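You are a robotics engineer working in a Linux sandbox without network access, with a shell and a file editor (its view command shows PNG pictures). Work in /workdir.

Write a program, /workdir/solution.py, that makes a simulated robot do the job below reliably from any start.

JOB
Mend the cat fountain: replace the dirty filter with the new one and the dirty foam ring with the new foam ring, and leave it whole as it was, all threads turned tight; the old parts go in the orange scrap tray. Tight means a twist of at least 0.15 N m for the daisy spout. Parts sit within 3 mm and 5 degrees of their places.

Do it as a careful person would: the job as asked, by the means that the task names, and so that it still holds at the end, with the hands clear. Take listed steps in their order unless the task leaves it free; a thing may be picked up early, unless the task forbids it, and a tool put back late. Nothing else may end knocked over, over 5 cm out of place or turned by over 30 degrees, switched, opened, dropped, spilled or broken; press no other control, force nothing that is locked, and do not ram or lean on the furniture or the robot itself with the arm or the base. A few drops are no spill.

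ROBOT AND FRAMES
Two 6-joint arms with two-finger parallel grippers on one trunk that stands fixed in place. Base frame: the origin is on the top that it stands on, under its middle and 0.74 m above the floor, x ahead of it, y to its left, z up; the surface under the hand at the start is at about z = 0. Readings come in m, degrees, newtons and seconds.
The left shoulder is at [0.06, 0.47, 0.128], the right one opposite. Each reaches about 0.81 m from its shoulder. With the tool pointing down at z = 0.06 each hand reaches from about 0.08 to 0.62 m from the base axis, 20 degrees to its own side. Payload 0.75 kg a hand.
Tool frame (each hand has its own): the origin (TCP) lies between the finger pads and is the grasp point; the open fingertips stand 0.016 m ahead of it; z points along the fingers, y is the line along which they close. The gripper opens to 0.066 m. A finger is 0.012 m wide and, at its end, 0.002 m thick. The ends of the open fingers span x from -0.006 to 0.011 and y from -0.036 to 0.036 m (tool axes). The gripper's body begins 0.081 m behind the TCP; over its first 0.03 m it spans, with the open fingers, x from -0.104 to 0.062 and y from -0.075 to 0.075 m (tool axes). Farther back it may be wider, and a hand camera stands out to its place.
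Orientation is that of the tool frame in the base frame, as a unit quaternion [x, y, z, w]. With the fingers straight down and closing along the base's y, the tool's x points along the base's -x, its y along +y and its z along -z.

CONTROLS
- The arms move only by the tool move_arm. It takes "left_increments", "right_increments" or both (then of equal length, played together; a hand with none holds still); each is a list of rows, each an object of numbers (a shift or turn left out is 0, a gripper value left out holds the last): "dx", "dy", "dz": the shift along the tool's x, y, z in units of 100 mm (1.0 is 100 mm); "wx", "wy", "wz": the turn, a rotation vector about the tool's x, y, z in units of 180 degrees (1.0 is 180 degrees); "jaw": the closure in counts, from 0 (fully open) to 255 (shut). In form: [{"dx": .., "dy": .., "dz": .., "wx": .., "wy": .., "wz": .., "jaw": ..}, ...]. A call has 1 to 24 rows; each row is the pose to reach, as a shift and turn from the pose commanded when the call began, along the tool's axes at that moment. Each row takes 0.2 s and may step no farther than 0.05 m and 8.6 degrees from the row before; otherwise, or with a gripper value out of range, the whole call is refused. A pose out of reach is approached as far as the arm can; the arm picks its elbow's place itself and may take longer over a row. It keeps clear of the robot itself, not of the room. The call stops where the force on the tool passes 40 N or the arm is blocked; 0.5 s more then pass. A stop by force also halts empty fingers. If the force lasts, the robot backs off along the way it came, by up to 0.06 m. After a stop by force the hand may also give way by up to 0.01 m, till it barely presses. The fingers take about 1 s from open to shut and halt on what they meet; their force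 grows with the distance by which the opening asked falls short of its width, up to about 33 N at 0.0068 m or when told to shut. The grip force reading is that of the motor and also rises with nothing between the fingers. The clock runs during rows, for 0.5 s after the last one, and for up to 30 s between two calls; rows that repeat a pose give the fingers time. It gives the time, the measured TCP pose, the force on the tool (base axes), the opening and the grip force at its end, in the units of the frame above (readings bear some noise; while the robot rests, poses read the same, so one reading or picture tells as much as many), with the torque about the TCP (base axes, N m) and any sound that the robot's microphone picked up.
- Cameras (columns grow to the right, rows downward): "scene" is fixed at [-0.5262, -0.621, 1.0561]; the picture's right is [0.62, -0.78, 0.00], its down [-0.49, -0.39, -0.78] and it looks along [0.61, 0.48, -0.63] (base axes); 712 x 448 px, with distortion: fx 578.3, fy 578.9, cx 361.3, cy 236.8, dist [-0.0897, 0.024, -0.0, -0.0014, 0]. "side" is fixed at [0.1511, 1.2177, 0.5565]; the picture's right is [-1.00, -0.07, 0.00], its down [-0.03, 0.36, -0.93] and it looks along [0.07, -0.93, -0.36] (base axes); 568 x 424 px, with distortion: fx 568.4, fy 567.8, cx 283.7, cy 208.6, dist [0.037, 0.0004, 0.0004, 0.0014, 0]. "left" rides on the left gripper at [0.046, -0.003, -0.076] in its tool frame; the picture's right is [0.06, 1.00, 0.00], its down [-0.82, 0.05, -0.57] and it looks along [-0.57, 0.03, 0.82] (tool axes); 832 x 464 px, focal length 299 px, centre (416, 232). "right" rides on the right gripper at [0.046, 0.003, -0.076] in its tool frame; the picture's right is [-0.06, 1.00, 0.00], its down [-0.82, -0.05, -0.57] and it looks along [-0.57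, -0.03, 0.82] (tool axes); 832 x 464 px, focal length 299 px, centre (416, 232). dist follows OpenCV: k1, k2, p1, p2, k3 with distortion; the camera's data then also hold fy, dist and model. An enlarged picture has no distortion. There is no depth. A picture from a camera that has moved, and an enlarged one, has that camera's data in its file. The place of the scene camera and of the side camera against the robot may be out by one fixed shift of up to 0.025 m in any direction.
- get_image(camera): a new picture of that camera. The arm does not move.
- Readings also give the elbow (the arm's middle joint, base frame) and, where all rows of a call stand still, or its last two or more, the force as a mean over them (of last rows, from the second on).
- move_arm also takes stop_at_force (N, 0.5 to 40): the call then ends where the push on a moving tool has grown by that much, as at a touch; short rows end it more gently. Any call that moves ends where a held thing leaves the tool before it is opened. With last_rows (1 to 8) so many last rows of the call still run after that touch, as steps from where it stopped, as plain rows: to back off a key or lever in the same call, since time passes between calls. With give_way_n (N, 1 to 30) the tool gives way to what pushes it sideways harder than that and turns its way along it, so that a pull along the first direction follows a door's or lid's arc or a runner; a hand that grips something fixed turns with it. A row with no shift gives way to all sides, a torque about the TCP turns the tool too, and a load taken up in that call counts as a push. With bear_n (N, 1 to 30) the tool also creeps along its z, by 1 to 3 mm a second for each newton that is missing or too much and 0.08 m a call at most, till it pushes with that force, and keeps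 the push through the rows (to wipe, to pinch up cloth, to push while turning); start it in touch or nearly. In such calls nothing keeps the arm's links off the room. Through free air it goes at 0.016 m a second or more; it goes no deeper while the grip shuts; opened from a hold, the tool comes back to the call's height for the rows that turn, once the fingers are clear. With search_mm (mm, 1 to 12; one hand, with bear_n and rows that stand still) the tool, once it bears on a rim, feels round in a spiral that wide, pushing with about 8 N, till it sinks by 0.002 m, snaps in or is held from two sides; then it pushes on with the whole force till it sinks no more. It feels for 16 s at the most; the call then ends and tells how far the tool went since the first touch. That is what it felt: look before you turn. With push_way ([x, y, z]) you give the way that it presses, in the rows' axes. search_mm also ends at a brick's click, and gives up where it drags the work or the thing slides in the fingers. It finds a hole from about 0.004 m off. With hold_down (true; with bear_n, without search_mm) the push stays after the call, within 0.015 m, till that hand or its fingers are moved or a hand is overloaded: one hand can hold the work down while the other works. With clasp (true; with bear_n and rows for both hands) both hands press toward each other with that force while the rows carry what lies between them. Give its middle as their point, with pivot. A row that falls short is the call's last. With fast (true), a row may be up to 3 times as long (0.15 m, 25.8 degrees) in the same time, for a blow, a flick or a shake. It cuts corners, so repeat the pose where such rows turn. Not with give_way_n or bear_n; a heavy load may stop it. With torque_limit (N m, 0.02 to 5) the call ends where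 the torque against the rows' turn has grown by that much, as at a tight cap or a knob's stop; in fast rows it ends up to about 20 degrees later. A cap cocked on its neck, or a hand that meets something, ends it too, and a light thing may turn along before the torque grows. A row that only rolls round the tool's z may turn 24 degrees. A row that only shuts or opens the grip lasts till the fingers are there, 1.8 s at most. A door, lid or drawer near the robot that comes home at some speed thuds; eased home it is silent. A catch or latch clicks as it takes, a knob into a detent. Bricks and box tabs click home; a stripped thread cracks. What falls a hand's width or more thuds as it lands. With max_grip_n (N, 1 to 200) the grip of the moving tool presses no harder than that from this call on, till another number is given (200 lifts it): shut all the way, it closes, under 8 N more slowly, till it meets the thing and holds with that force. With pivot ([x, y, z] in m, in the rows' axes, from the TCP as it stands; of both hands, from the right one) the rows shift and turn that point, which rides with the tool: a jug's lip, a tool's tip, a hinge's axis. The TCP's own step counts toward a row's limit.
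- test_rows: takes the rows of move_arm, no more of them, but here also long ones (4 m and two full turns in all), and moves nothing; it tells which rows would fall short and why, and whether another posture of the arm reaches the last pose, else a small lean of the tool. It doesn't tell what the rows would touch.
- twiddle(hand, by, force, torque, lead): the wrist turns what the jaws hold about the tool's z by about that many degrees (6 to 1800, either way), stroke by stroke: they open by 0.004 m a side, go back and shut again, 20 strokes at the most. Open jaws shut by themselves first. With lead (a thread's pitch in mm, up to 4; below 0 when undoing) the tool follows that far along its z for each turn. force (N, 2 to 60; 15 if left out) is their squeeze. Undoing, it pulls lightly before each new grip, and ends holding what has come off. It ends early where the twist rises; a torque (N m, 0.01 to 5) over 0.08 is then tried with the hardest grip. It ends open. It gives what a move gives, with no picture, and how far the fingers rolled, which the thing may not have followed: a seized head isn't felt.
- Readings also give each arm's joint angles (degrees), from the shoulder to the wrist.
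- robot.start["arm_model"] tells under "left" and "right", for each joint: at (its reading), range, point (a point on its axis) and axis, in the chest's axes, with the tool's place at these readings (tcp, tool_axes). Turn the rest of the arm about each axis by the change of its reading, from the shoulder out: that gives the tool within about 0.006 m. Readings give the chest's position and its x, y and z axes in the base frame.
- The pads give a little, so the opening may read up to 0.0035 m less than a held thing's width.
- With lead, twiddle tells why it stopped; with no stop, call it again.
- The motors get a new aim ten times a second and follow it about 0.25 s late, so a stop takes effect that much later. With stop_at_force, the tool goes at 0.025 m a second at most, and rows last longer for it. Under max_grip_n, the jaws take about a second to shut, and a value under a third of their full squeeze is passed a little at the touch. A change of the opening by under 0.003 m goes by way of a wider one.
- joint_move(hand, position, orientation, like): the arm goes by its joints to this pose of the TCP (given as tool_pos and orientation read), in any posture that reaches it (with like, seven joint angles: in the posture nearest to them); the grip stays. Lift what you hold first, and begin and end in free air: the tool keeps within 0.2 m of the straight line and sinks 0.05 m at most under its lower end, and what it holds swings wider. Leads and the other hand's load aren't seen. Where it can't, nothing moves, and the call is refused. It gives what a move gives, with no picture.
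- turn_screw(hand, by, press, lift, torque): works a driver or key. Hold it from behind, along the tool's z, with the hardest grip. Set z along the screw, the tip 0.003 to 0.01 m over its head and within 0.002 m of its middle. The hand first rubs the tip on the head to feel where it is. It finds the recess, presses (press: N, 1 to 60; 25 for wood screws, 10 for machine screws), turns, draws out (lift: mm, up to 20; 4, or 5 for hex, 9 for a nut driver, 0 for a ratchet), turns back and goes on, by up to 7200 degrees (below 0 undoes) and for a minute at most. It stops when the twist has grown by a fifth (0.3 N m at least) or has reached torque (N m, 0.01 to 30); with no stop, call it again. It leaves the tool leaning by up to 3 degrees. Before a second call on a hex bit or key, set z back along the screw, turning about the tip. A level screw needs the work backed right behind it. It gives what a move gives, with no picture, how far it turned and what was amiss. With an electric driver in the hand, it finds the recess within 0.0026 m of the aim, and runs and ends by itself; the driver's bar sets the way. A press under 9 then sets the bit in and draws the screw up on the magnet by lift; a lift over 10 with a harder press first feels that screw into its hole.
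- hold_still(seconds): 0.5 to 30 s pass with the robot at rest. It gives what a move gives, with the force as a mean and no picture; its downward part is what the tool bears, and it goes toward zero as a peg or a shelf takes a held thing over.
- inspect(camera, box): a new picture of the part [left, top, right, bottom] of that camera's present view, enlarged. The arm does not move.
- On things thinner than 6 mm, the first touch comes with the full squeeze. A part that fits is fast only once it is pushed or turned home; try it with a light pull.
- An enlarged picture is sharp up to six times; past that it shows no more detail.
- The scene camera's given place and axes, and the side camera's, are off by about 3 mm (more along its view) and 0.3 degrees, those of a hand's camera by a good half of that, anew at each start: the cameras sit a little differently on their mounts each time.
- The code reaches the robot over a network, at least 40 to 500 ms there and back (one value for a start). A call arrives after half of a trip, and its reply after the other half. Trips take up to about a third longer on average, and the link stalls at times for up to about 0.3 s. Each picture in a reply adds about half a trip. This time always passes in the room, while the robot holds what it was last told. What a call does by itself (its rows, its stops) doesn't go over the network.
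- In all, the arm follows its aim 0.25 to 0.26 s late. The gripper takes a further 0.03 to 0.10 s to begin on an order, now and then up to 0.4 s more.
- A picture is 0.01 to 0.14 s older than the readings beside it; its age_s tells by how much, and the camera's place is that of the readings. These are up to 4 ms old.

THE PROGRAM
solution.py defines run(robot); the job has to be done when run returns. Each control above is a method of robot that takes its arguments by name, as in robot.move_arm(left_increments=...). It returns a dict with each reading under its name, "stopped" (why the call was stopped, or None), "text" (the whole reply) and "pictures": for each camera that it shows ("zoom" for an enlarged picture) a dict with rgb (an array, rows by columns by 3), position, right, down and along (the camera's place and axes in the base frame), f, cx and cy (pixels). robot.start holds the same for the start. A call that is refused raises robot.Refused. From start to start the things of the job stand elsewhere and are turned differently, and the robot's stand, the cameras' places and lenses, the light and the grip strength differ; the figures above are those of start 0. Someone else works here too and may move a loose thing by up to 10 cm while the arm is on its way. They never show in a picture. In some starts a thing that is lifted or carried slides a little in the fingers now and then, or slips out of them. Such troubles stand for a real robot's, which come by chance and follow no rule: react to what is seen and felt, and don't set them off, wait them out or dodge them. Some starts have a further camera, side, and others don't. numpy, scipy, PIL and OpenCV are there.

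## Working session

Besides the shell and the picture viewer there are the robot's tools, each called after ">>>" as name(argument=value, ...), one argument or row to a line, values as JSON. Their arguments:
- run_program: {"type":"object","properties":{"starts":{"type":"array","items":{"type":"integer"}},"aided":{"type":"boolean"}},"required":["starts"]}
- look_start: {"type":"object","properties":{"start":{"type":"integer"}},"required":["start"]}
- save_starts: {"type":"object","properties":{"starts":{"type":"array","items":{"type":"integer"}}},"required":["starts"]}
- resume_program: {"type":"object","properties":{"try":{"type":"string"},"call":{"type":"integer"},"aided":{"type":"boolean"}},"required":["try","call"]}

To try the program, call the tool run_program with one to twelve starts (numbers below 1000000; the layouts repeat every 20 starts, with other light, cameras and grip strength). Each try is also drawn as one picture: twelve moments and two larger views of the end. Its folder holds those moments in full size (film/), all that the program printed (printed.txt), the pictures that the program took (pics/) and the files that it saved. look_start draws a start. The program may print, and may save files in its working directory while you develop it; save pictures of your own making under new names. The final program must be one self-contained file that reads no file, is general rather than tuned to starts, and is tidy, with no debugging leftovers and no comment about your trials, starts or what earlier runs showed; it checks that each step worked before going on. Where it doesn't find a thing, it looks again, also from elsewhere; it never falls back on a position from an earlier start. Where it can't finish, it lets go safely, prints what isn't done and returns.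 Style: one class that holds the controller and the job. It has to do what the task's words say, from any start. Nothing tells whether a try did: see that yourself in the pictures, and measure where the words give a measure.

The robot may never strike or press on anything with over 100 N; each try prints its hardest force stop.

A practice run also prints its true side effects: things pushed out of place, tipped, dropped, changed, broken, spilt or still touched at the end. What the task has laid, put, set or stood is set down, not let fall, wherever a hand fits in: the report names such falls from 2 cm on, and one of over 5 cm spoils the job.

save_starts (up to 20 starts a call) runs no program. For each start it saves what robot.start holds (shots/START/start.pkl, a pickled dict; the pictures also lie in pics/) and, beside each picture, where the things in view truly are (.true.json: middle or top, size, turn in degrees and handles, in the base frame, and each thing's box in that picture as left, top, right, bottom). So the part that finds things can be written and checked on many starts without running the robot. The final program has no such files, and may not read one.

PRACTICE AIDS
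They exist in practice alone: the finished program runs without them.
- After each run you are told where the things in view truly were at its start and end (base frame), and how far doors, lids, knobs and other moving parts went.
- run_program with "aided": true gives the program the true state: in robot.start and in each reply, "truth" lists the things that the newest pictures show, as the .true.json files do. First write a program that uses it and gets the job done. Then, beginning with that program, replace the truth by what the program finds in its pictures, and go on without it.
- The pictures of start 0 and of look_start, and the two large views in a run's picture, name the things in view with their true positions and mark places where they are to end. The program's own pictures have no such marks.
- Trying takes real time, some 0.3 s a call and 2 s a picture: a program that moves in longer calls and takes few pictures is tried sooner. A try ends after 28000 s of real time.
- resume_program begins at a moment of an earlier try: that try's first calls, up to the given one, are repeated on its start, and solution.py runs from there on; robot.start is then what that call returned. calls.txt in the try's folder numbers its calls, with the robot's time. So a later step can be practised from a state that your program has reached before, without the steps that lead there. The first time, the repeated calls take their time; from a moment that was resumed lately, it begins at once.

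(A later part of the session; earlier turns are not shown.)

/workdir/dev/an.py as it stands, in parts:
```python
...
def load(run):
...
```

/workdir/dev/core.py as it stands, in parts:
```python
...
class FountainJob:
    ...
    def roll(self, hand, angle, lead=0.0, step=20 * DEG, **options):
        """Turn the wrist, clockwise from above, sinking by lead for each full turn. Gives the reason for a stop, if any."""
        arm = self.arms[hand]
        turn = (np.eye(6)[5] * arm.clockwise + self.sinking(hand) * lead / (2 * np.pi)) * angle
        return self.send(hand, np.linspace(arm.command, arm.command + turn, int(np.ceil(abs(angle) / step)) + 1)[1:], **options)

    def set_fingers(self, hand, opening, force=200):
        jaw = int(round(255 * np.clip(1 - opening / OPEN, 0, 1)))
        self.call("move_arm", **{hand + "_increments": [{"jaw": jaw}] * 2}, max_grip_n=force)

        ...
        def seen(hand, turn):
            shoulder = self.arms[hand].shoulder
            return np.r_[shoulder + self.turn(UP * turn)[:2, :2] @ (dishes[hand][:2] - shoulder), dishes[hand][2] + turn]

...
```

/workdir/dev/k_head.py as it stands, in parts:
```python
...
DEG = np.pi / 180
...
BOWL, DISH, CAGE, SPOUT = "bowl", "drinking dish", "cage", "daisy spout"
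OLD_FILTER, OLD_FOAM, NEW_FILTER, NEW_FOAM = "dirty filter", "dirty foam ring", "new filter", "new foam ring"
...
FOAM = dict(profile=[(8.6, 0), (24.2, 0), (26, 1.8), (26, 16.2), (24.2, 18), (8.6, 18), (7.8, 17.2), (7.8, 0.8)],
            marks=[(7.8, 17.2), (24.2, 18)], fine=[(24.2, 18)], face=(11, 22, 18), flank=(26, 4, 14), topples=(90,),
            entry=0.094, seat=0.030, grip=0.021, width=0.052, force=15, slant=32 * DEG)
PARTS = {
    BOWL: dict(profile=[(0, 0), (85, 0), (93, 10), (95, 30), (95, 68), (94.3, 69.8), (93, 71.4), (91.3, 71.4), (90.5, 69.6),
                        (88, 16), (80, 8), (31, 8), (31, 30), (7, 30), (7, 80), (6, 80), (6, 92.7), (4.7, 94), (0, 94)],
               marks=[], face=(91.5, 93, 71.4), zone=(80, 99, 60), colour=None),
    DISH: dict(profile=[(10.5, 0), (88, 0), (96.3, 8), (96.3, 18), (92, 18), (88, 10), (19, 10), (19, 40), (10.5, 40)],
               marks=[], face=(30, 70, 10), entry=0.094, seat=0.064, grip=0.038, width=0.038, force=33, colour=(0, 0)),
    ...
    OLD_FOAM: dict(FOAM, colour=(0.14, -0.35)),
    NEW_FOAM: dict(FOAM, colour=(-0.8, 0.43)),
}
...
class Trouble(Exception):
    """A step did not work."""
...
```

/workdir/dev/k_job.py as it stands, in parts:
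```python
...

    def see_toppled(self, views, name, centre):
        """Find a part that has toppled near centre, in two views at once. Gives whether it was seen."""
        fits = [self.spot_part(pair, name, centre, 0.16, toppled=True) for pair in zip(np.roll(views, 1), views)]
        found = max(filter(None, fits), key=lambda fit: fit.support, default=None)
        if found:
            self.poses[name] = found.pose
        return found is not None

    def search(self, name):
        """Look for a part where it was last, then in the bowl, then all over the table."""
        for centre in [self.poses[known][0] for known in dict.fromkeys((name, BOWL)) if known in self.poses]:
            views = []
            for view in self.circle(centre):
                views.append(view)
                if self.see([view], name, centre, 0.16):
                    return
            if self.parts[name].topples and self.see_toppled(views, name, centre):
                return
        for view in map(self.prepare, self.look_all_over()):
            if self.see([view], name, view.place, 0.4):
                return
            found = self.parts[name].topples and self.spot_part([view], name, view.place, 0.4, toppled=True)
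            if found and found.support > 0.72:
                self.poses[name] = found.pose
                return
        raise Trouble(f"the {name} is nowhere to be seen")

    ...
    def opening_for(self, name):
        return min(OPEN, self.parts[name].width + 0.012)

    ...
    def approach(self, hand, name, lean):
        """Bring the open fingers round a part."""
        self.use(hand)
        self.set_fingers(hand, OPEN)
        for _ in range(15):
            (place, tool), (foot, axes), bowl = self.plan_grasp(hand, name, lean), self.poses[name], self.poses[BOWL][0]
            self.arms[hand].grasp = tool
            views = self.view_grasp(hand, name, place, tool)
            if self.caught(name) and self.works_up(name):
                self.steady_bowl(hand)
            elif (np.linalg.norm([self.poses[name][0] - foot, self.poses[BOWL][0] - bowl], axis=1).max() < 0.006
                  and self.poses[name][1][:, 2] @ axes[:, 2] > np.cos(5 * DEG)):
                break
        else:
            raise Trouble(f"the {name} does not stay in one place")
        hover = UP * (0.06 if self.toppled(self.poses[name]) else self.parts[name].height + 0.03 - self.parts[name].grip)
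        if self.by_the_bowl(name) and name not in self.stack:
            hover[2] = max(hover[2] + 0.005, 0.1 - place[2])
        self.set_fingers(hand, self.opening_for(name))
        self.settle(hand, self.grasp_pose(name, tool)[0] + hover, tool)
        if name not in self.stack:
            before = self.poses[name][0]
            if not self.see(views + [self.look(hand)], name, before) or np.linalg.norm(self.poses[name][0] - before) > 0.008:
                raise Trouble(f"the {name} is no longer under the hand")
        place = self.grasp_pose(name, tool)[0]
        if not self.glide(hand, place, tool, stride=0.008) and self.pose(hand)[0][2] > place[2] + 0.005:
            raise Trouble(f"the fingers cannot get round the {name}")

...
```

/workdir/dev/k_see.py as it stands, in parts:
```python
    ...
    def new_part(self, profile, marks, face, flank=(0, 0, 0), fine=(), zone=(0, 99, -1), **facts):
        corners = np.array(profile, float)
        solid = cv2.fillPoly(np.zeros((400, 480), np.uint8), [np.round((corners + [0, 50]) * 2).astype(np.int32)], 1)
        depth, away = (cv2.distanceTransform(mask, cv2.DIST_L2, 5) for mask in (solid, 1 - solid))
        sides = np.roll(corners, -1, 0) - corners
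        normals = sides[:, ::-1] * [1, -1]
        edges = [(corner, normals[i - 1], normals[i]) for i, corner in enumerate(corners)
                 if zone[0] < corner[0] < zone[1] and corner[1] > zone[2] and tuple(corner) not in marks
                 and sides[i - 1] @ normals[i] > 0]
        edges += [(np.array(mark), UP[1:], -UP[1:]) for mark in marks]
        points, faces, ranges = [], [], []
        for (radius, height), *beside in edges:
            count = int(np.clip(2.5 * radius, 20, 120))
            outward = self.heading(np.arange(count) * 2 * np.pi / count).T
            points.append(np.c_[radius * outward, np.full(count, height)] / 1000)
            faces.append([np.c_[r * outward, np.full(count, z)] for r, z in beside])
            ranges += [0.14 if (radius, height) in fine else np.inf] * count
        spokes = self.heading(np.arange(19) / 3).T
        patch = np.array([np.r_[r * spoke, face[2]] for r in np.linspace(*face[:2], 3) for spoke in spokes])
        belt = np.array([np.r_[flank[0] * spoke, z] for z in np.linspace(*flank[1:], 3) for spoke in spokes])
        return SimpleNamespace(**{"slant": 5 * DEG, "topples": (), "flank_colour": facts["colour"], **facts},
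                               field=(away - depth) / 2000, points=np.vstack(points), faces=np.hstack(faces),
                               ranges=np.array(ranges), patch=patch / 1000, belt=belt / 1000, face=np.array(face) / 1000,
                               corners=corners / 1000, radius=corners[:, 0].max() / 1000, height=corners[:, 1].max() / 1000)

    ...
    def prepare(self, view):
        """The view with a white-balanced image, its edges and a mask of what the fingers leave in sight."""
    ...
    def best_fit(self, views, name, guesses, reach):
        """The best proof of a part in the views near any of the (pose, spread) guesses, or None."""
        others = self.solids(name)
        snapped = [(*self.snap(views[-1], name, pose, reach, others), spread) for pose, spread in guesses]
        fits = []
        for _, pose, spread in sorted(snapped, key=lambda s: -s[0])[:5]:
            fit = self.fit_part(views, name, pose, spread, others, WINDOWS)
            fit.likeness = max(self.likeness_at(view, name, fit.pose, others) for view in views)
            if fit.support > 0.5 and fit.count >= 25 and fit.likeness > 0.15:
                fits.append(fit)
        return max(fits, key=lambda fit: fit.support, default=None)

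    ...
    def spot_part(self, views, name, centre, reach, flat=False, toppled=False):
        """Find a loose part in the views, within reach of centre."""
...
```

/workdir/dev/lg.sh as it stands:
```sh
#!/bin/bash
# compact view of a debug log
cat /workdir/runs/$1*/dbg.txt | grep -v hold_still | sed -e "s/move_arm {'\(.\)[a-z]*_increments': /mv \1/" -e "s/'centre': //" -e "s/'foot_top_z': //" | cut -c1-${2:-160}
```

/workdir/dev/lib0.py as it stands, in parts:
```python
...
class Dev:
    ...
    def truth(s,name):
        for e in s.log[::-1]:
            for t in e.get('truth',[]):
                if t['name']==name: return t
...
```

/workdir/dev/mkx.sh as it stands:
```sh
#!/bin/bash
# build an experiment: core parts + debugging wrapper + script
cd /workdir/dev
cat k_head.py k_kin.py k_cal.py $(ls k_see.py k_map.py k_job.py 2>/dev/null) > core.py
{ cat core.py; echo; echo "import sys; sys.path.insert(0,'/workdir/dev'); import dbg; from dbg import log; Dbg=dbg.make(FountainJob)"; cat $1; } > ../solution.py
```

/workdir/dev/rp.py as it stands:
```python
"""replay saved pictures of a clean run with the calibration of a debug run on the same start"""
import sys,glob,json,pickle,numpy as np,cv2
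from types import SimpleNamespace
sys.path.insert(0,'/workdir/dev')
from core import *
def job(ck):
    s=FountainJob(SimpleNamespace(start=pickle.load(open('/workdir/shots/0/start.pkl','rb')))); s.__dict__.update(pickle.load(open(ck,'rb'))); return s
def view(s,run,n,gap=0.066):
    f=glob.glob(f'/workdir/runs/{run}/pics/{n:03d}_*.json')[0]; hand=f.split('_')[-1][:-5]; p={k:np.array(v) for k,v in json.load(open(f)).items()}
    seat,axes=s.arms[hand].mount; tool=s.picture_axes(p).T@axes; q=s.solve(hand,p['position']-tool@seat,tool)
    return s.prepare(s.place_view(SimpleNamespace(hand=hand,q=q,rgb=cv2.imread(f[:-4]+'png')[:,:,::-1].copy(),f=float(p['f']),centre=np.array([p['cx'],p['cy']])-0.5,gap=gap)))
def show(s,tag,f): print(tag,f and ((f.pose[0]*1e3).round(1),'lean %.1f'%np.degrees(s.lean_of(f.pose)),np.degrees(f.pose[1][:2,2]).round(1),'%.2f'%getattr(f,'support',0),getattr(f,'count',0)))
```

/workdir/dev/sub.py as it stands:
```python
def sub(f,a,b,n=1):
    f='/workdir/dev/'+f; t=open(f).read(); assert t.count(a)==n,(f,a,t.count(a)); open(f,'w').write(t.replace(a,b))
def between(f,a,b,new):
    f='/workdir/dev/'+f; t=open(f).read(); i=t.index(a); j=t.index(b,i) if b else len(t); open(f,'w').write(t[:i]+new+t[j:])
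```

```bash
cd /workdir/dev; cat > p11.py <<'E'
from sub import *
sub('k_head.py','NEW_FOAM: dict(FOAM, colour=(-0.8, 0.43)),','NEW_FOAM: dict(FOAM, colour=(-0.8, 0.43), least_likeness=0.65),')
sub('k_see.py','''        return SimpleNamespace(**{"slant": 5 * DEG, "topples": (), "flank_colour": facts["colour"], **facts},
                               field=(away - depth) / 2000, points''','''        facts = {"slant": 5 * DEG, "topples": (), "flank_colour": facts["colour"], "least_likeness": 0.15, **facts}
        return SimpleNamespace(**facts, field=(away - depth) / 2000, points''')
sub('k_see.py','fit.likeness > 0.15:','fit.likeness > self.parts[name].least_likeness:')
between('k_job.py','    def see_toppled(','    def search(','''    def see_in_pairs(self, views, name, centre):
        """Find a part near centre that is half hidden or has toppled, in two views at once. Gives whether it was seen."""
        for toppled in (False, True) if self.parts[name].topples else ():
            fits = [self.spot_part(pair, name, centre, 0.16, toppled=toppled) for pair in zip(np.roll(views, 1), views)]
            if any(fits):
                self.poses[name] = max(filter(None, fits), key=lambda fit: fit.support).pose
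                return True
        return False

''')
sub('k_job.py','if self.parts[name].topples and self.see_toppled(views, name, centre):','if self.see_in_pairs(views, name, centre):')
sub('k_job.py','''            self.set_fingers(hand, self.opening_for(name))
            raise Trouble(f"the fingers missed the {name}")''','''            self.set_fingers(hand, self.opening_for(name))
            if self.toppled(self.poses[name]):
                self.poses[name] = (self.poses[name][0] * [1, 1, 0], np.eye(3))
            raise Trouble(f"the fingers missed the {name}")''')
E
python p11.py; ./mkx.sh x13.py; cat > t41.py <<'E'
from rp import *
import time
d='/workdir/runs/045_start428'; s=job(d+'/ck270.pkl'); s.parts={n:s.new_part(**f) for n,f in PARTS.items()}
V=[s.prepare(SimpleNamespace(**pickle.load(open(f'{d}/v/{n:03d}.pkl','rb')),rgb=cv2.imread(f'{d}/v/{n:03d}.png')[:,:,::-1].copy())) for n in (274,277,280,283)]
t=time.time(); print(s.see_in_pairs(V,NEW_FOAM,s.poses[BOWL][0]),s.poses.get(NEW_FOAM),time.time()-t,V[0].truth['new foam ring']['centre'])
E
python t41.py; cd ..; for r in 415 426; do dev/lg.sh 045_start$r 170 | grep -B6 -A22 "TROUBLE" | grep -v "fit \|look" | head -24; echo; done
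```

```text
True (array([0.09261017, 0.07667668, 0.02364029]), array([[ 9.87425983e-01,  2.24903655e-04, -1.58081867e-01],
       [-2.03961778e-03,  9.99933876e-01, -1.13174448e-02],
       [ 1.58068869e-01,  1.14975657e-02,  9.87361149e-01]])) 1.992565393447876 [0.094, 0.078, 0.036]
#586 t=762 mv l2} p [327.8 366.6  28.8] tilt [0.1 0.2] yaw 38 F [1.0, -1.0, 6.5] Mz -0.02 gap 64.3 0.1 
#587 t=763 mv l2} p [327.2 366.3  22.3] tilt [-0.3 -0.3] yaw 39 F [0.4, -1.0, 6.9] Mz -0.04 gap 64.3 0.0 
#588 t=764 mv l1} p [328.  366.1  18.4] tilt [-0.1  0.1] yaw 39 F [1.0, -0.4, 6.3] Mz 0.02 gap 64.3 0.0 
  glide True [ 0.4 -0.6  0.1]
#589 t=765 mv l2, 'max_grip_n': 15} p [327.5 366.3  17.1] tilt [-0.   0.1] yaw 38 F [-4.8, 2.2, 6.8] Mz 0.0 gap 53.7 12.8 
#590 t=768 mv l8} p [327.9 365.3 136.1] tilt [ 1.3 -0.3] yaw 38 F [3.6, -1.9, 3.9] Mz 0.02 gap 30.1 0.1 {'stopped': 'stopped in row 8 (left hand): the held thing left the
@ TROUBLE in pick #590 Trouble('the new filter has left the left hand')
@ RETRY
#591 t=769 mv l2, 'max_grip_n': 200} p [327.9 365.5 135.9] tilt [ 1.3 -0.6] yaw 38 F [1.3, 0.3, 1.5] Mz -0.03 gap 41.9 0.0 
> recover left new filter t=769
#592 t=771 mv l2, 'max_grip_n': 200} p [327.8 365.3 135.8] tilt [ 1.3 -0.3] yaw 38 F [2.1, -0.4, 1.8] Mz -0.02 gap 66.2 0.1 
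> search new filter t=771
#593 t=774 mv l13} p [280.2 384.8 190.9] tilt [-6.6  2.6] yaw -21 F [3.4, 0.7, -7.6] Mz 0.05 gap 66.2 0.1 
  ~ see True new filter [330.8 359.4  -0.9] lean 0.2 err [ 2.8  0.4 -0.9] true tilt 0 yaw -93.0
> search bowl t=775
#596 t=778 mv l9} p [249.5 183.9 186.7] tilt [-4.2  7.2] yaw -57 F [-6.7, 9.4, -5.0] Mz 0.08 gap 66.2 0.0 
  ~ see True bowl [274.7 140.6   0. ] lean 0.0 err [2.7 1.6 0. ] true tilt 0 yaw -143.0
> pick left new filter t=779
> approach left new filter t=779
#599 t=780 mv l2, 'max_grip_n': 200} p [249.7 183.4 186.9] tilt [-4.2  7.2] yaw -57 F [-5.5, 8.9, -4.1] Mz 0.05 gap 66.2 0.1 
  easiest left new filter [332. 361.  18.] yaw 38 z [ 0.  0. -1.] crowd 0.01
#600 t=784 mv l18} p [330.4 361.2 134.2] tilt [ 0.4 -0. ] yaw 37 F [10.0, -3.4, 0.3] Mz -0.05 gap 66.2 0.0 
  ~ see True new filter [330.6 359.7  -1.1] lean 0.1 err [ 2.6  0.7 -1.1] true tilt 0 yaw -93.0
#603 t=786 mv l1} p [332.1 360.6 132.9] tilt [0.1 0. ] yaw 38 F [-8.6, 3.9, -4.5] Mz -0.03 gap 66.2 0.1 

#521 t=765 mv l2} p [155.8 231.3  28.9] tilt [-0.3  0.2] yaw -98 F [-0.9, -2.0, 6.0] Mz -0.03 gap 64.1 0.1 
#522 t=766 mv l2} p [155.5 232.3  23.5] tilt [0.1 0.1] yaw -98 F [1.6, -1.6, 5.7] Mz 0.06 gap 64.1 0.1 
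#523 t=767 mv l1} p [155.7 232.6  18.5] tilt [ 0.2 -0.2] yaw -98 F [-0.1, -1.7, 5.6] Mz -0.02 gap 64.1 0.1 
  glide True [ 0.6  0.4 -0.3]
#524 t=769 mv l2, 'max_grip_n': 15} p [155.6 232.9  17.9] tilt [ 0.1 -0.3] yaw -98 F [0.5, 0.3, 6.8] Mz -0.01 gap 54.0 12.7 
#525 t=771 mv l8} p [154.1 231.6 132.9] tilt [ 0.1 -1.1] yaw -98 F [0.8, -1.3, 4.8] Mz 0.03 gap 30.8 0.0 {'stopped': 'stopped in row 8 (left hand): the held thing left th
@ TROUBLE in pick #525 Trouble('the new filter has left the left hand')
@ RETRY
#526 t=772 mv l2, 'max_grip_n': 200} p [154.  231.7 132.4] tilt [ 0.1 -1.1] yaw -98 F [-0.6, -1.0, 4.1] Mz 0.0 gap 42.5 0.0 
> recover left new filter t=772
#527 t=774 mv l2, 'max_grip_n': 200} p [153.7 231.6 132.2] tilt [ 0.1 -1.1] yaw -98 F [-1.1, -0.1, 3.2] Mz -0.04 gap 66.1 0.1 
> search new filter t=774
#529 t=777 mv l8} p [133.4 278.5 188.6] tilt [-3.5  7.2] yaw -69 F [1.7, -0.9, -7.2] Mz -0.04 gap 66.1 0.0 
  ~ see True new filter [142.2 234.7  -0.1] lean 0.2 err [-0.8 -1.3 -0.1] true tilt 0 yaw -80.0
> search bowl t=778
#533 t=781 mv l9} p [174.   75.3 183. ] tilt [-3.   8.1] yaw -74 F [-3.6, 13.0, -5.0] Mz 0.0 gap 66.1 0.0 
  ~ see True bowl [191.5  27.6   0. ] lean 0.0 err [ 2.5 -0.4  0. ] true tilt 0 yaw -33.0
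> pick left new filter t=782
> approach left new filter t=782
#536 t=784 mv l2, 'max_grip_n': 200} p [174.1  74.8 183.4] tilt [-3.   8.1] yaw -74 F [-2.5, 11.5, -4.3] Mz 0.03 gap 66.1 0.1 
  easiest left new filter [142. 233.  19.] yaw -86 z [ 0.  0. -1.] crowd 0.02
#537 t=786 mv l8} p [139.6 233.1 131.7] tilt [-0.6  0.2] yaw -86 F [1.4, -10.8, 1.1] Mz 0.03 gap 66.1 0.0 
  ~ see True new filter [142.1 234.6   0.3] lean 0.3 err [-0.9 -1.4  0.3] true tilt 0 yaw -80.0
#540 t=789 mv l1} p [139.9 232.7 133.4] tilt [-0.5  0.1] yaw -86 F [1.5, -2.6, -7.4] Mz 0.01 gap 66.1 0.0 
```

```bash
cd /workdir && ls dev | head -100 && cat dev/mkx.sh dev/mkfinal.sh && wc -l dev/k_*.py && cat dev/x13.py | head -80
```

```text
__pycache__
a1.py
a2.py
a3.py
a4.py
a5.py
a6.py
a7.py
a8.py
an.py
b1.py
b2.py
b3.py
c1.py
c2.py
c3.py
c4.py
c5.py
c6.py
c7.py
c8.py
c9.py
cal.pkl
ck.pkl
core.py
core_old.py
d1.py
d2.py
dbg.py
e1.py
e2.py
e3.py
e4.py
fallback_037.py
fallback_043.py
held_cases.pkl
k_cal.py
k_cal_v1.py
k_cal_v2.py
k_end.py
k_head.py
k_job.py
k_job_v1.py
k_job_v2.py
k_job_v3.py
k_kin.py
k_kin_old.py
k_kin_v2.py
k_kin_v3.py
k_map.py
k_map_v1.py
k_map_v3.py
k_see.py
lg.sh
lib0.py
m1.py
mk.sh
mkfinal.sh
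mkx.sh
off.py
ov.sh
p1.py
p10.py
p11.py
p2.py
p3.py
p4.py
p5.py
p6.py
p7.py
p8.py
p9.py
prof.py
resume.txt
rp.py
sheet.py
sp.npy
spout_cases.pkl
sub.py
t1.py
t10.py
t11.py
t12.py
t13.py
t14.py
t15.py
t16.py
t17.py
t18.py
t19.py
t2.py
t20.py
t21.py
t22.py
t23.py
t24.py
t25.py
t26.py
t27.py
t28.py
#!/bin/bash
# build an experiment: core parts + debugging wrapper + script
cd /workdir/dev
cat k_head.py k_kin.py k_cal.py $(ls k_see.py k_map.py k_job.py 2>/dev/null) > core.py
{ cat core.py; echo; echo "import sys; sys.path.insert(0,'/workdir/dev'); import dbg; from dbg import log; Dbg=dbg.make(FountainJob)"; cat $1; } > ../solution.py
#!/bin/bash
cd /workdir/dev; cat k_head.py k_kin.py k_cal.py k_see.py k_map.py k_job.py k_end.py > ../solution.py
   215 dev/k_cal.py
   178 dev/k_cal_v1.py
   210 dev/k_cal_v2.py
     4 dev/k_end.py
    98 dev/k_head.py
   630 dev/k_job.py
   468 dev/k_job_v1.py
   495 dev/k_job_v2.py
   531 dev/k_job_v3.py
   293 dev/k_kin.py
   205 dev/k_kin_old.py
   202 dev/k_kin_v2.py
   274 dev/k_kin_v3.py
   296 dev/k_map.py
   270 dev/k_map_v1.py
   275 dev/k_map_v3.py
   261 dev/k_see.py
  4905 total
def run(robot):
    import time, traceback
    resume=open('/workdir/dev/resume.txt').read().split() if robot.start['time_s']>1 else None
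    s=Dbg(robot,resume and resume[0]); first=getattr(s,'next_step',0); last=int(resume[1]) if resume and len(resume)>1 else 99
    for i,(what,step,*args) in enumerate(s.steps()):
        if i<first or i>last: continue
        log('@ STEP',i,what,f'#{s.ncall} t={s.state["time_s"]:.0f} cpu={time.process_time():.0f} {time.strftime("%H:%M")}')
        try: s.attempt(step,*args)
        except Exception as e:
            log('@ FAILED',traceback.format_exc()); print('failed',what,repr(e)); return
        s.next_step=i+1; s.checkpoint(what)
    s.withdraw()
    log('@ DONE',s.state['time_s'],time.process_time())
    for n in ('cat fountain','daisy spout','drinking dish','filter cage','new filter','new foam ring','dirty filter','dirty foam ring'): s.tell(n)
```

```bash
cd /workdir && cat dev/k_head.py dev/k_kin.py
```

```text
"""Mend the cat fountain: change its filter and foam ring and close it up again."""
from types import SimpleNamespace

import cv2
import numpy as np
from scipy.ndimage import distance_transform_edt, map_coordinates
from scipy.optimize import least_squares
from scipy.spatial.transform import Rotation

HANDS = ("left", "right")
JOINTS = [0, 1, 3, 4, 5, 6]
UP = np.array([0.0, 0.0, 1.0])
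DEG = np.pi / 180

# Half the play that friction leaves in each joint, from the shoulder out, and the most that a joint sags.
PLAY, SAG = np.array([0.14, 0.85, 0.4, 0.13, 0.3, 0.15]) * DEG, 3 * DEG
# The fingers' widest opening, their tips' and their pads' lead on the tool's origin, and the push that tells of a touch.
OPEN, TIP, PAD, TOUCH = 0.066, 0.016, 0.01, 5.0

# The ring of dashes on the dish, and the views of it that calibrate an arm: side, back, height, pitch, roll.
DASH_STEP, DASH_R, DASH_Z, DASH_AREA = 15 * DEG, 0.0803, 0.0098, 58e-6
CALIBRATION_VIEWS = [(0, 0.09, 0.24, 0, 0), (-35, 0.11, 0.21, -8, 8), (-70, 0.05, 0.2, 5, -8), (-20, 0.02, 0.2, 14, 0),
                     (10, 0.16, 0.19, -14, -8), (35, 0.1, 0.25, 0, 8), (70, 0.06, 0.19, 0, 8), (40, 0.02, 0.21, 14, -8),
                     (0, 0.07, 0.18, 0, 0)]

THREAD_START, THREAD_LEAD, WRIST_END, TWIST = 0.092, 0.003, 165 * DEG, 0.25
# How often a step is tried, and the most that a hand leans; a part that leans more has toppled.
TRIES, MOST_LEAN = 8, 50 * DEG
# Where a part is tried on the riser, one after another, as shifts along the tool's x and y.
FEELING = np.array([(0, 0), (0, 0), (-1.3, 0), (1.3, 0), (0, 0), (0, 1.3), (0, -1.3), (-1.2, 1.2), (0, 0), (1.2, -1.2),
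                    (-1.2, -1.2), (1.2, 1.2), (-2.6, 0), (2.6, 0), (0, 2.6), (0, -2.6), (-2, 2), (2, -2), (-2, -2), (2, 2)]) / 1000
TRAY_HALF, TRAY_RIM, TRAY_FLOOR = np.array([0.085, 0.06]), 0.025, 0.004
# The map of the room round the robot: its lowest corner, its cell and its count of cells.
MAP_CORNER, MAP_CELL, MAP_SHAPE = np.array([-0.15, -0.8, 0.0]), np.array([0.01, 0.01, 0.02]), (91, 161, 17)

BOWL, DISH, CAGE, SPOUT = "bowl", "drinking dish", "cage", "daisy spout"
OLD_FILTER, OLD_FOAM, NEW_FILTER, NEW_FOAM = "dirty filter", "dirty foam ring", "new filter", "new foam ring"
RINGS = (OLD_FILTER, OLD_FOAM, NEW_FILTER, NEW_FOAM)

# The parts are round. In mm from a part's foot: its profile (radius, height; anticlockwise), the circles on it that
# show as edges from all sides (the fine ones from close by), and the face (two radii, height) and the flank (radius,
# two heights) where its colour is read. topples gives the leans, in degrees, at which it can come to rest after a fall.
FILTER = dict(profile=[(8.6, 0), (26.9, 0), (28, 1.1), (28, 12.9), (26.9, 14), (8.6, 14), (7.8, 13.2), (7.8, 0.8)],
              marks=[(7.8, 13.2)], face=(11, 25, 14), flank=(28, 3, 11), topples=(90,), entry=0.094, seat=0.048,
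              grip=0.019, width=0.056, force=15, slant=32 * DEG)
FOAM = dict(profile=[(8.6, 0), (24.2, 0), (26, 1.8), (26, 16.2), (24.2, 18), (8.6, 18), (7.8, 17.2), (7.8, 0.8)],
            marks=[(7.8, 17.2), (24.2, 18)], fine=[(24.2, 18)], face=(11, 22, 18), flank=(26, 4, 14), topples=(90,),
            entry=0.094, seat=0.030, grip=0.021, width=0.052, force=15, slant=32 * DEG)
PARTS = {
    BOWL: dict(profile=[(0, 0), (85, 0), (93, 10), (95, 30), (95, 68), (94.3, 69.8), (93, 71.4), (91.3, 71.4), (90.5, 69.6),
                        (88, 16), (80, 8), (31, 8), (31, 30), (7, 30), (7, 80), (6, 80), (6, 92.7), (4.7, 94), (0, 94)],
               marks=[], face=(91.5, 93, 71.4), zone=(80, 99, 60), colour=None),
    DISH: dict(profile=[(10.5, 0), (88, 0), (96.3, 8), (96.3, 18), (92, 18), (88, 10), (19, 10), (19, 40), (10.5, 40)],
               marks=[], face=(30, 70, 10), entry=0.094, seat=0.064, grip=0.038, width=0.038, force=33, colour=(0, 0)),
    CAGE: dict(profile=[(29.5, 0), (32, 0), (32, 28), (31.2, 29.2), (14, 30), (14, 42.8), (13, 44), (8.4, 44), (7.6, 43.2),
                        (7.6, 27.5)],
               marks=[(7.6, 43.2), (31.2, 29.2)], face=(18, 29, 29.5), entry=0.094, seat=0.035, grip=0.049, width=0.028, force=25,
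               colour=(-0.05, 0.06)),
    SPOUT: dict(profile=[(6, 0), (9, 0), (9, 22), (15, 22), (15, 25), (9, 25), (9, 44), (28, 47), (28, 54), (10.6, 52.8),
                         (10.8, 54.8), (9.4, 57.4), (2.9, 59.4), (2.9, 30), (6, 30)],
                marks=[(2.9, 59.4), (10.6, 52.8), (6, 0)], face=(4.5, 9, 58.3), flank=(9, 2, 20), zone=(3, 16, -1),
                topples=(69, 179), entry=0.104, seat=0.082, grip=0.054, width=0.053, force=33,
                colour=(0.2, -1.3), flank_colour=(-0.8, -1.05)),
    OLD_FILTER: dict(FILTER, colour=(0.0, -0.2)),
    NEW_FILTER: dict(FILTER, colour=(0, 0)),
    OLD_FOAM: dict(FOAM, colour=(0.14, -0.35)),
    NEW_FOAM: dict(FOAM, colour=(-0.8, 0.43), least_likeness=0.65),
}

# How far from a part's contour an edge is sought, in pixels, in each round of a fit.
WINDOWS = (4, 3, 2, 1.5, 1.2, 1.2)

# A finger's sections in tool axes: z, least x, greatest x, thickness.
FINGER = np.array([(0.016, -0.004, 0.009, 0.002), (0.0, -0.009, 0.013, 0.008), (-0.025, -0.017, 0.02, 0.017),
                   (-0.05, -0.027, 0.028, 0.027), (-0.075, -0.027, 0.028, 0.04)])
# Rail, camera and bracket as boxes in tool axes.
HAND_BOXES = [((-0.025, -0.076, -0.11), (0.025, 0.076, -0.076)), ((0.02, -0.022, -0.11), (0.063, 0.022, -0.068)),
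              ((-0.105, -0.04, -0.15), (-0.02, 0.04, -0.1))]


class Trouble(Exception):
    """A step did not work."""


class FountainJob:
    def __init__(self, robot):
        self.robot = robot
        self.state = robot.start
        self.arms = {hand: self.new_arm(hand) for hand in HANDS}
        self.parts = {name: self.new_part(**facts) for name, facts in PARTS.items()}
        self.poses = {}
        self.stack = [OLD_FOAM, OLD_FILTER, CAGE, DISH, SPOUT]
        self.main = self.tray = self.room = None
        self.spots, self.fallen = {}, set()
        self.misses = dict.fromkeys(PARTS, 0)
        self.failed_grasps = {name: [] for name in PARTS}
        self.heights = {name: [] for name in RINGS}

    # ---------------------------------------------------------------- kinematics

    @staticmethod
    def turn(vector):
        return cv2.Rodrigues(np.asarray(vector, float))[0]

    @staticmethod
    def turn_of(matrix):
        return Rotation.from_matrix(matrix).as_rotvec()

    @staticmethod
    def heading(angle):
        return np.array([np.cos(angle), np.sin(angle)])

    @staticmethod
    def angle_of(vector):
        return np.arctan2(vector[1], vector[0])

    def downward(self, yaw, pitch=0.0, roll=0.0):
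        """Tool axes with the fingers down and the camera facing yaw; pitch > 0 makes it look more steeply down."""
        return self.turn(UP * yaw) @ np.diag([-1.0, 1.0, -1.0]) @ self.turn([0, pitch, 0]) @ self.turn([roll, 0, 0])

    @staticmethod
    def compose(pose, inner):
        return pose[0] + pose[1] @ inner[0], pose[1] @ inner[1]

    @staticmethod
    def inverse(pose):
        return -pose[1].T @ pose[0], pose[1].T

    def aligned(self, axes, direction):
        """These axes, leaned the shortest way so that their z points along direction."""
        hinge = np.cross(axes[:, 2], direction)
        sine = np.linalg.norm(hinge)
        return self.turn(hinge * np.arctan2(sine, axes[:, 2] @ direction) / max(sine, 1e-9)) @ axes

    @staticmethod
    def lean_of(pose):
        return np.arccos(min(1.0, abs(pose[1][2, 2])))

    def new_arm(self, hand):
        model, picture = self.state["arm_model"][hand], self.state["pictures"][hand]
        chest = np.array(self.state["chest position"])
        at, axes = np.array(model["at"])[JOINTS] * DEG, np.array(model["axis"])[JOINTS]
        tcp, points = np.array(model["tcp"]) + chest, np.array(model["point"])[JOINTS] + chest
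        tool = Rotation.from_matrix(np.array(model["tool_axes"]).T).as_matrix()
        points[5], axes[5] = tcp, tool[:, 2] * np.sign(axes[5] @ tool[:, 2])
        return SimpleNamespace(
            at=at, limits=np.array(model["range"])[JOINTS] * DEG, axes=axes / np.linalg.norm(axes, axis=1)[:, None],
            points=points, shoulder=points[1, :2], tcp=tcp, tool=tool, clockwise=np.sign(axes[5] @ tool[:, 2]),
            mount=(tool.T @ (picture["position"] - tcp), self.picture_axes(picture) @ tool),
            offsets=np.zeros(6), mount_error=np.zeros(6), balance=np.ones(3, np.float32),
            command=at, bias=np.zeros(6), play=PLAY, drags=[7.0] * 3, strain=0.0,
            grasp=tool, holds=None, in_hand=None, parked=False)

    def chain(self, hand, q):
        """Tool place and axes, and each joint's axis and a point on it, at joint angles q."""
        arm = self.arms[hand]
        rotation, shift = np.eye(3), np.zeros(3)
        axes, points = np.empty((6, 3)), np.empty((6, 3))
        for i in range(6):
            axes[i], points[i] = rotation @ arm.axes[i], rotation @ arm.points[i] + shift
            rotation = rotation @ self.turn(arm.axes[i] * (q[i] - arm.at[i]))
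            shift = points[i] - rotation @ arm.points[i]
        return rotation @ arm.tcp + shift, rotation @ arm.tool, axes, points

    def solve(self, hand, place, tool, q=None):
        """Joint angles that give this tool pose, or None."""
        arm = self.arms[hand]
        if q is None:
            q = np.array([self.angle_of(place[:2] - arm.shoulder) * arm.axes[0, 2], 0, 90 * DEG, 0, 90 * DEG, 0])
            _, have, axes, _ = self.chain(hand, q)
            q[5] = np.arctan2(np.cross(have[:, 1], tool[:, 1]) @ axes[5], have[:, 1] @ tool[:, 1])
        for _ in range(30):
            at, have, axes, points = self.chain(hand, q)
            miss = np.r_[place - at, cv2.Rodrigues(tool @ have.T)[0].ravel()]
            if np.abs(miss).max() < 2e-5:
                return q
            jacobian = np.vstack([np.cross(axes, at - points).T, axes.T])
            step = np.linalg.solve(jacobian.T @ jacobian + 1e-7 * np.eye(6), jacobian.T @ miss)
            q = q + step * min(1.0, 0.5 / np.abs(step).max())
        return None

    def joints_for(self, hand, place, tool, near=None, spare=2 * DEG):
        """Motor angles that truly put the tool there, or None where it is out of reach."""
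        arm = self.arms[hand]
        q = self.solve(hand, np.asarray(place, float), tool, None if near is None else near + arm.offsets)
        if q is None:
            return None
        q = q - arm.offsets
        inside = (q > arm.limits[:, 0] + spare).all() and (q < arm.limits[:, 1] - spare).all()
        return q if inside and q[2] > 10 * DEG + spare and abs(q[3]) < 80 * DEG and q[4] > 3 * spare else None

    def joints(self, hand):
        """Motor angles now; the pose reading gives them more finely than their own readings."""
        rough = np.array(self.state[hand + "_joint angles"])[JOINTS] * DEG
        tool = Rotation.from_quat(self.state[hand + "_orientation"]).as_matrix()
        fine = self.solve(hand, np.array(self.state[hand + "_tool_pos"]), tool, rough)
        return fine if fine is not None and np.abs(fine - rough).max() < DEG else rough

    def pose(self, hand):
        """Where the tool truly is."""
        return self.chain(hand, self.joints(hand) + self.arms[hand].offsets)[:2]

    def yaw(self, hand):
        return self.angle_of(self.pose(hand)[1][:, 1]) - np.pi / 2

    def wrist(self, hand):
        """The wrist's angle, clockwise from above; 0 is the middle of its range."""
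        return self.joints(hand)[5] * self.arms[hand].clockwise

    def bearing(self, hand, place):
        return self.angle_of(np.asarray(place)[:2] - self.arms[hand].shoulder)

    def by_nearness(self, place):
        return sorted(HANDS, key=lambda hand: np.linalg.norm(place[:2] - self.arms[hand].shoulder))

    def gap(self, hand):
        return self.state[hand + "_finger_gap"]

    # ---------------------------------------------------------------- motion

    def call(self, control, **arguments):
        try:
            reply = getattr(self.robot, control)(**arguments)
        except self.robot.Refused as refusal:
            raise Trouble(f"the robot refused a call ({refusal})") from None
        if "left_tool_pos" in reply:
            self.state = reply
        return reply

    def rows(self, hand, commands):
        """Motor commands as the rows of a call."""
        place, tool = self.chain(hand, self.arms[hand].command)[:2]
        rows, turn = [], np.zeros(3)
        for command in commands:
            to, axes = self.chain(hand, command)[:2]
            short = self.turn_of(tool.T @ axes)
            long = short * (1 - 2 * np.pi / max(np.linalg.norm(short), 1e-9))
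            turn = short if np.linalg.norm(short - turn) <= np.linalg.norm(long - turn) else long
            values = np.r_[tool.T @ (to - place) * 10, turn / np.pi].round(7)
            rows.append(dict(zip(("dx", "dy", "dz", "wx", "wy", "wz"), values.tolist())))
        return {hand + "_increments": rows}

    def send(self, hand, commands, **options):
        """Play these motor commands as rows. Gives the reason for a stop, if any."""
        arm = self.arms[hand]
        steps, last = [], arm.command
        for command in commands:
            (a, a_axes), (b, b_axes) = self.chain(hand, last)[:2], self.chain(hand, command)[:2]
            turn = self.turn_of(a_axes.T @ b_axes)
            rolls_only = np.linalg.norm(b - a) < 1e-5 and np.linalg.norm(turn[:2]) < 1e-4
            count = 1 + int(max(np.linalg.norm(b - a) / 0.047, np.linalg.norm(turn) / ((23 if rolls_only else 8.2) * DEG)))
            steps += list(np.linspace(last, command, count + 1)[1:])
            last = command
        while steps:
            count = int(np.argmax(np.abs(np.array(steps[:24]) - arm.command)[:, [0, 5]].sum(1) > 170 * DEG)) or len(steps[:24])
            reply = self.call("move_arm", **self.rows(hand, steps[:count]), **options)
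            stopped = reply["stopped"] or ("the end of its reach" if "out of reach" in reply["text"] else None)
            if stopped:
                arm.command = self.joints(hand)
                return stopped
            arm.command, steps = steps[count - 1], steps[count:]
        return None

    def drive(self, hand, path, fade=0):
        """Drive the motors along a path, each led by its play. With fade they end in a dying sway,
        which leaves them at rest in the middle of the play."""
        arm = self.arms[hand]
        ways = np.clip(np.diff([self.joints(hand), *path], axis=0) / (0.02 * DEG), -1, 1)
        sways = np.r_[np.linspace(2.4, 0.6, fade) * (-1.0) ** np.arange(fade), 0] if fade else []
        stopped = self.send(hand, [q + arm.bias + way * arm.play for q, way in zip(path, ways)]
                            + [path[-1] + arm.bias + sway * PLAY for sway in sways])
        self.check_grip(hand)
        if stopped:
            raise Trouble(f"the {hand} hand met something ({stopped})")

    def grips(self, hand, name):
        return abs(self.gap(hand) - self.parts[name].width + 0.001) < 0.005

    def check_grip(self, hand):
        name = self.arms[hand].holds
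        if name and not self.grips(hand, name):
            raise Trouble(f"the {name} has left the {hand} hand")

    def goal(self, hand, place, tool):
        q = self.joints_for(hand, place, tool, spare=0)
        if q is None:
            raise Trouble(f"a pose is out of the {hand} arm's reach")
        return q

    @staticmethod
    def shares(steps, eased=True):
        """How far along a path each of its rows lies."""
        count = int(np.ceil(max(steps, 1)))
        pace = np.r_[0.4, np.ones(count - 1), 0.45, 0.15] if eased and count > 2 else np.ones(count)
        return np.cumsum(pace) / pace.sum()

    def line(self, hand, place, tool, step, eased=True):
        """Motor angles along a straight line to the pose; where that leaves the arm's reach, those of a sweep."""
        q, (start, start_tool) = self.joints(hand), self.pose(hand)
        spin = (self.goal(hand, place, tool)[5] - q[5]) * self.arms[hand].clockwise
        rest = self.turn_of((start_tool @ self.turn(UP * spin)).T @ tool)
        angle, path = abs(spin + rest[2]) + np.linalg.norm(rest[:2]), []
        for s in self.shares(max(np.linalg.norm(place - start) / step, angle / (6.5 * DEG)), eased):
            axes = start_tool @ self.turn(UP * spin * s) @ self.turn(rest * s)
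            q = self.joints_for(hand, start + s * (place - start), axes, q, -DEG)
            if q is None:
                return self.sweep(hand, place, tool, step)
            path.append(q)
        return path

    def sweep(self, hand, place, tool, step):
        """Motor angles to the pose with all joints turning evenly, and the tool rising or sinking evenly where it can."""
        arm, q, goal, start = self.arms[hand], self.joints(hand), self.goal(hand, place, tool), self.pose(hand)[0]
        poses = [self.chain(hand, way + arm.offsets)[:2] for way in np.linspace(q, goal, 9)]
        length, angle = np.sum([(np.linalg.norm(b[0] - a[0]), np.linalg.norm(self.turn_of(a[1].T @ b[1])))
                                for a, b in zip(poses, poses[1:])], 0)
        path = []
        for s in self.shares(max(length / step, angle / (6.5 * DEG))):
            even = q + s * (goal - q)
            at, axes = self.chain(hand, even + arm.offsets)[:2]
            level = self.joints_for(hand, np.r_[at[:2], start[2] + s * (place[2] - start[2])], axes, even, 0)
            path.append(even if level is None else level)
        return path

    def move(self, hand, place, tool, step=0.03):
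        self.drive(hand, self.line(hand, place, tool, step))

    def swing(self, hand, place, tool, step=0.04):
        self.drive(hand, self.sweep(hand, place, tool, step))

    def settle(self, hand, place, tool, within=0.0008, path=None):
        """Go to a pose in free air and trim the motors' sag until the readings agree with it."""
        arm = self.arms[hand]
        path, bias = path or self.line(hand, place, tool, 0.02), arm.bias
        for _ in range(4):
            self.drive(hand, path, fade=6)
            if self.state[hand + "_ft_force"][2] > 2.5 * TOUCH and self.pose(hand)[0][2] > place[2] + 0.002:
                arm.bias = bias
                self.bear(hand)
                raise Trouble(f"the {hand} hand has come down on something")
            miss, path = path[-1] - self.joints(hand), path[-1:]
            arm.bias = np.clip(arm.bias + 0.8 * miss, -SAG, SAG)
            if np.linalg.norm((place - self.pose(hand)[0]) * [1, 1, 0.3]) < within and np.abs(miss).max() < 0.7 * DEG:
                break

    def glide(self, hand, place, tool, stride=0.015, pace=0.004):
        """Go straight up or down in strides, each corrected by what the last one missed.
        Gives False where the push on its way down outgrows the joints' own drag."""
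        arm = self.arms[hand]
        path = self.line(hand, place, tool, min(pace, stride), eased=False)
        down, trims = place[2] < self.pose(hand)[0][2], [(arm.bias, arm.play)] * 2
        for part in np.array_split(path, int(np.ceil(len(path) * min(pace / stride, 1)))) + [path[-1:]] * 2:
            way, height = np.clip((part[-1] - self.joints(hand)) / (0.1 * DEG), -1, 1), self.pose(hand)[0][2]
            if (height - place[2]) * (1 if down else -1) < 0.0012:
                break
            self.drive(hand, part)
            miss, push = part[-1] - self.joints(hand), self.state[hand + "_ft_force"][2]
            arm.strain = max(arm.strain, -push)
            lag = self.pose(hand)[0][2] - self.chain(hand, part[-1] + arm.offsets)[0][2]
            if down and push > np.percentile(arm.drags[-25:], 75) + TOUCH and lag > 0.001:
                arm.bias, arm.play = trims[-2]
                self.bear(hand)
                return False
            if height - self.pose(hand)[0][2] > 0.7 * stride:
                arm.drags.append(push)
            trims.append((arm.bias, arm.play))
            arm.play = np.clip(arm.play + 0.4 * miss * way, 0.5 * PLAY, 1.6 * PLAY)
            arm.bias = np.clip(arm.bias + 0.4 * miss, -SAG, SAG)
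        return True

    def sinking(self, hand):
        """The motors' turn for each metre that the tool goes straight down."""
        place, _, axes, points = self.chain(hand, self.joints(hand) + self.arms[hand].offsets)
        return np.linalg.solve(np.vstack([np.cross(axes, place - points).T, axes.T]), np.r_[-UP, 0, 0, 0])

    def bear(self, hand, depth=0.0):
        """Let the arm rest where it is, or make it bear down as if to go this much deeper."""
        arm, sinking = self.arms[hand], self.sinking(hand)
        push = sinking * depth + arm.play * np.clip(sinking, -1, 1) * (depth > 0)
        self.send(hand, [np.r_[(self.joints(hand) + arm.bias + push)[:5], arm.command[5]]])

    def roll(self, hand, angle, lead=0.0, step=20 * DEG, **options):
        """Turn the wrist, clockwise from above, sinking by lead for each full turn. Gives the reason for a stop, if any."""
        arm = self.arms[hand]
        turn = (np.eye(6)[5] * arm.clockwise + self.sinking(hand) * lead / (2 * np.pi)) * angle
        return self.send(hand, np.linspace(arm.command, arm.command + turn, int(np.ceil(abs(angle) / step)) + 1)[1:], **options)

    def set_fingers(self, hand, opening, force=200):
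        jaw = int(round(255 * np.clip(1 - opening / OPEN, 0, 1)))
        self.call("move_arm", **{hand + "_increments": [{"jaw": jaw}] * 2}, max_grip_n=force)
```

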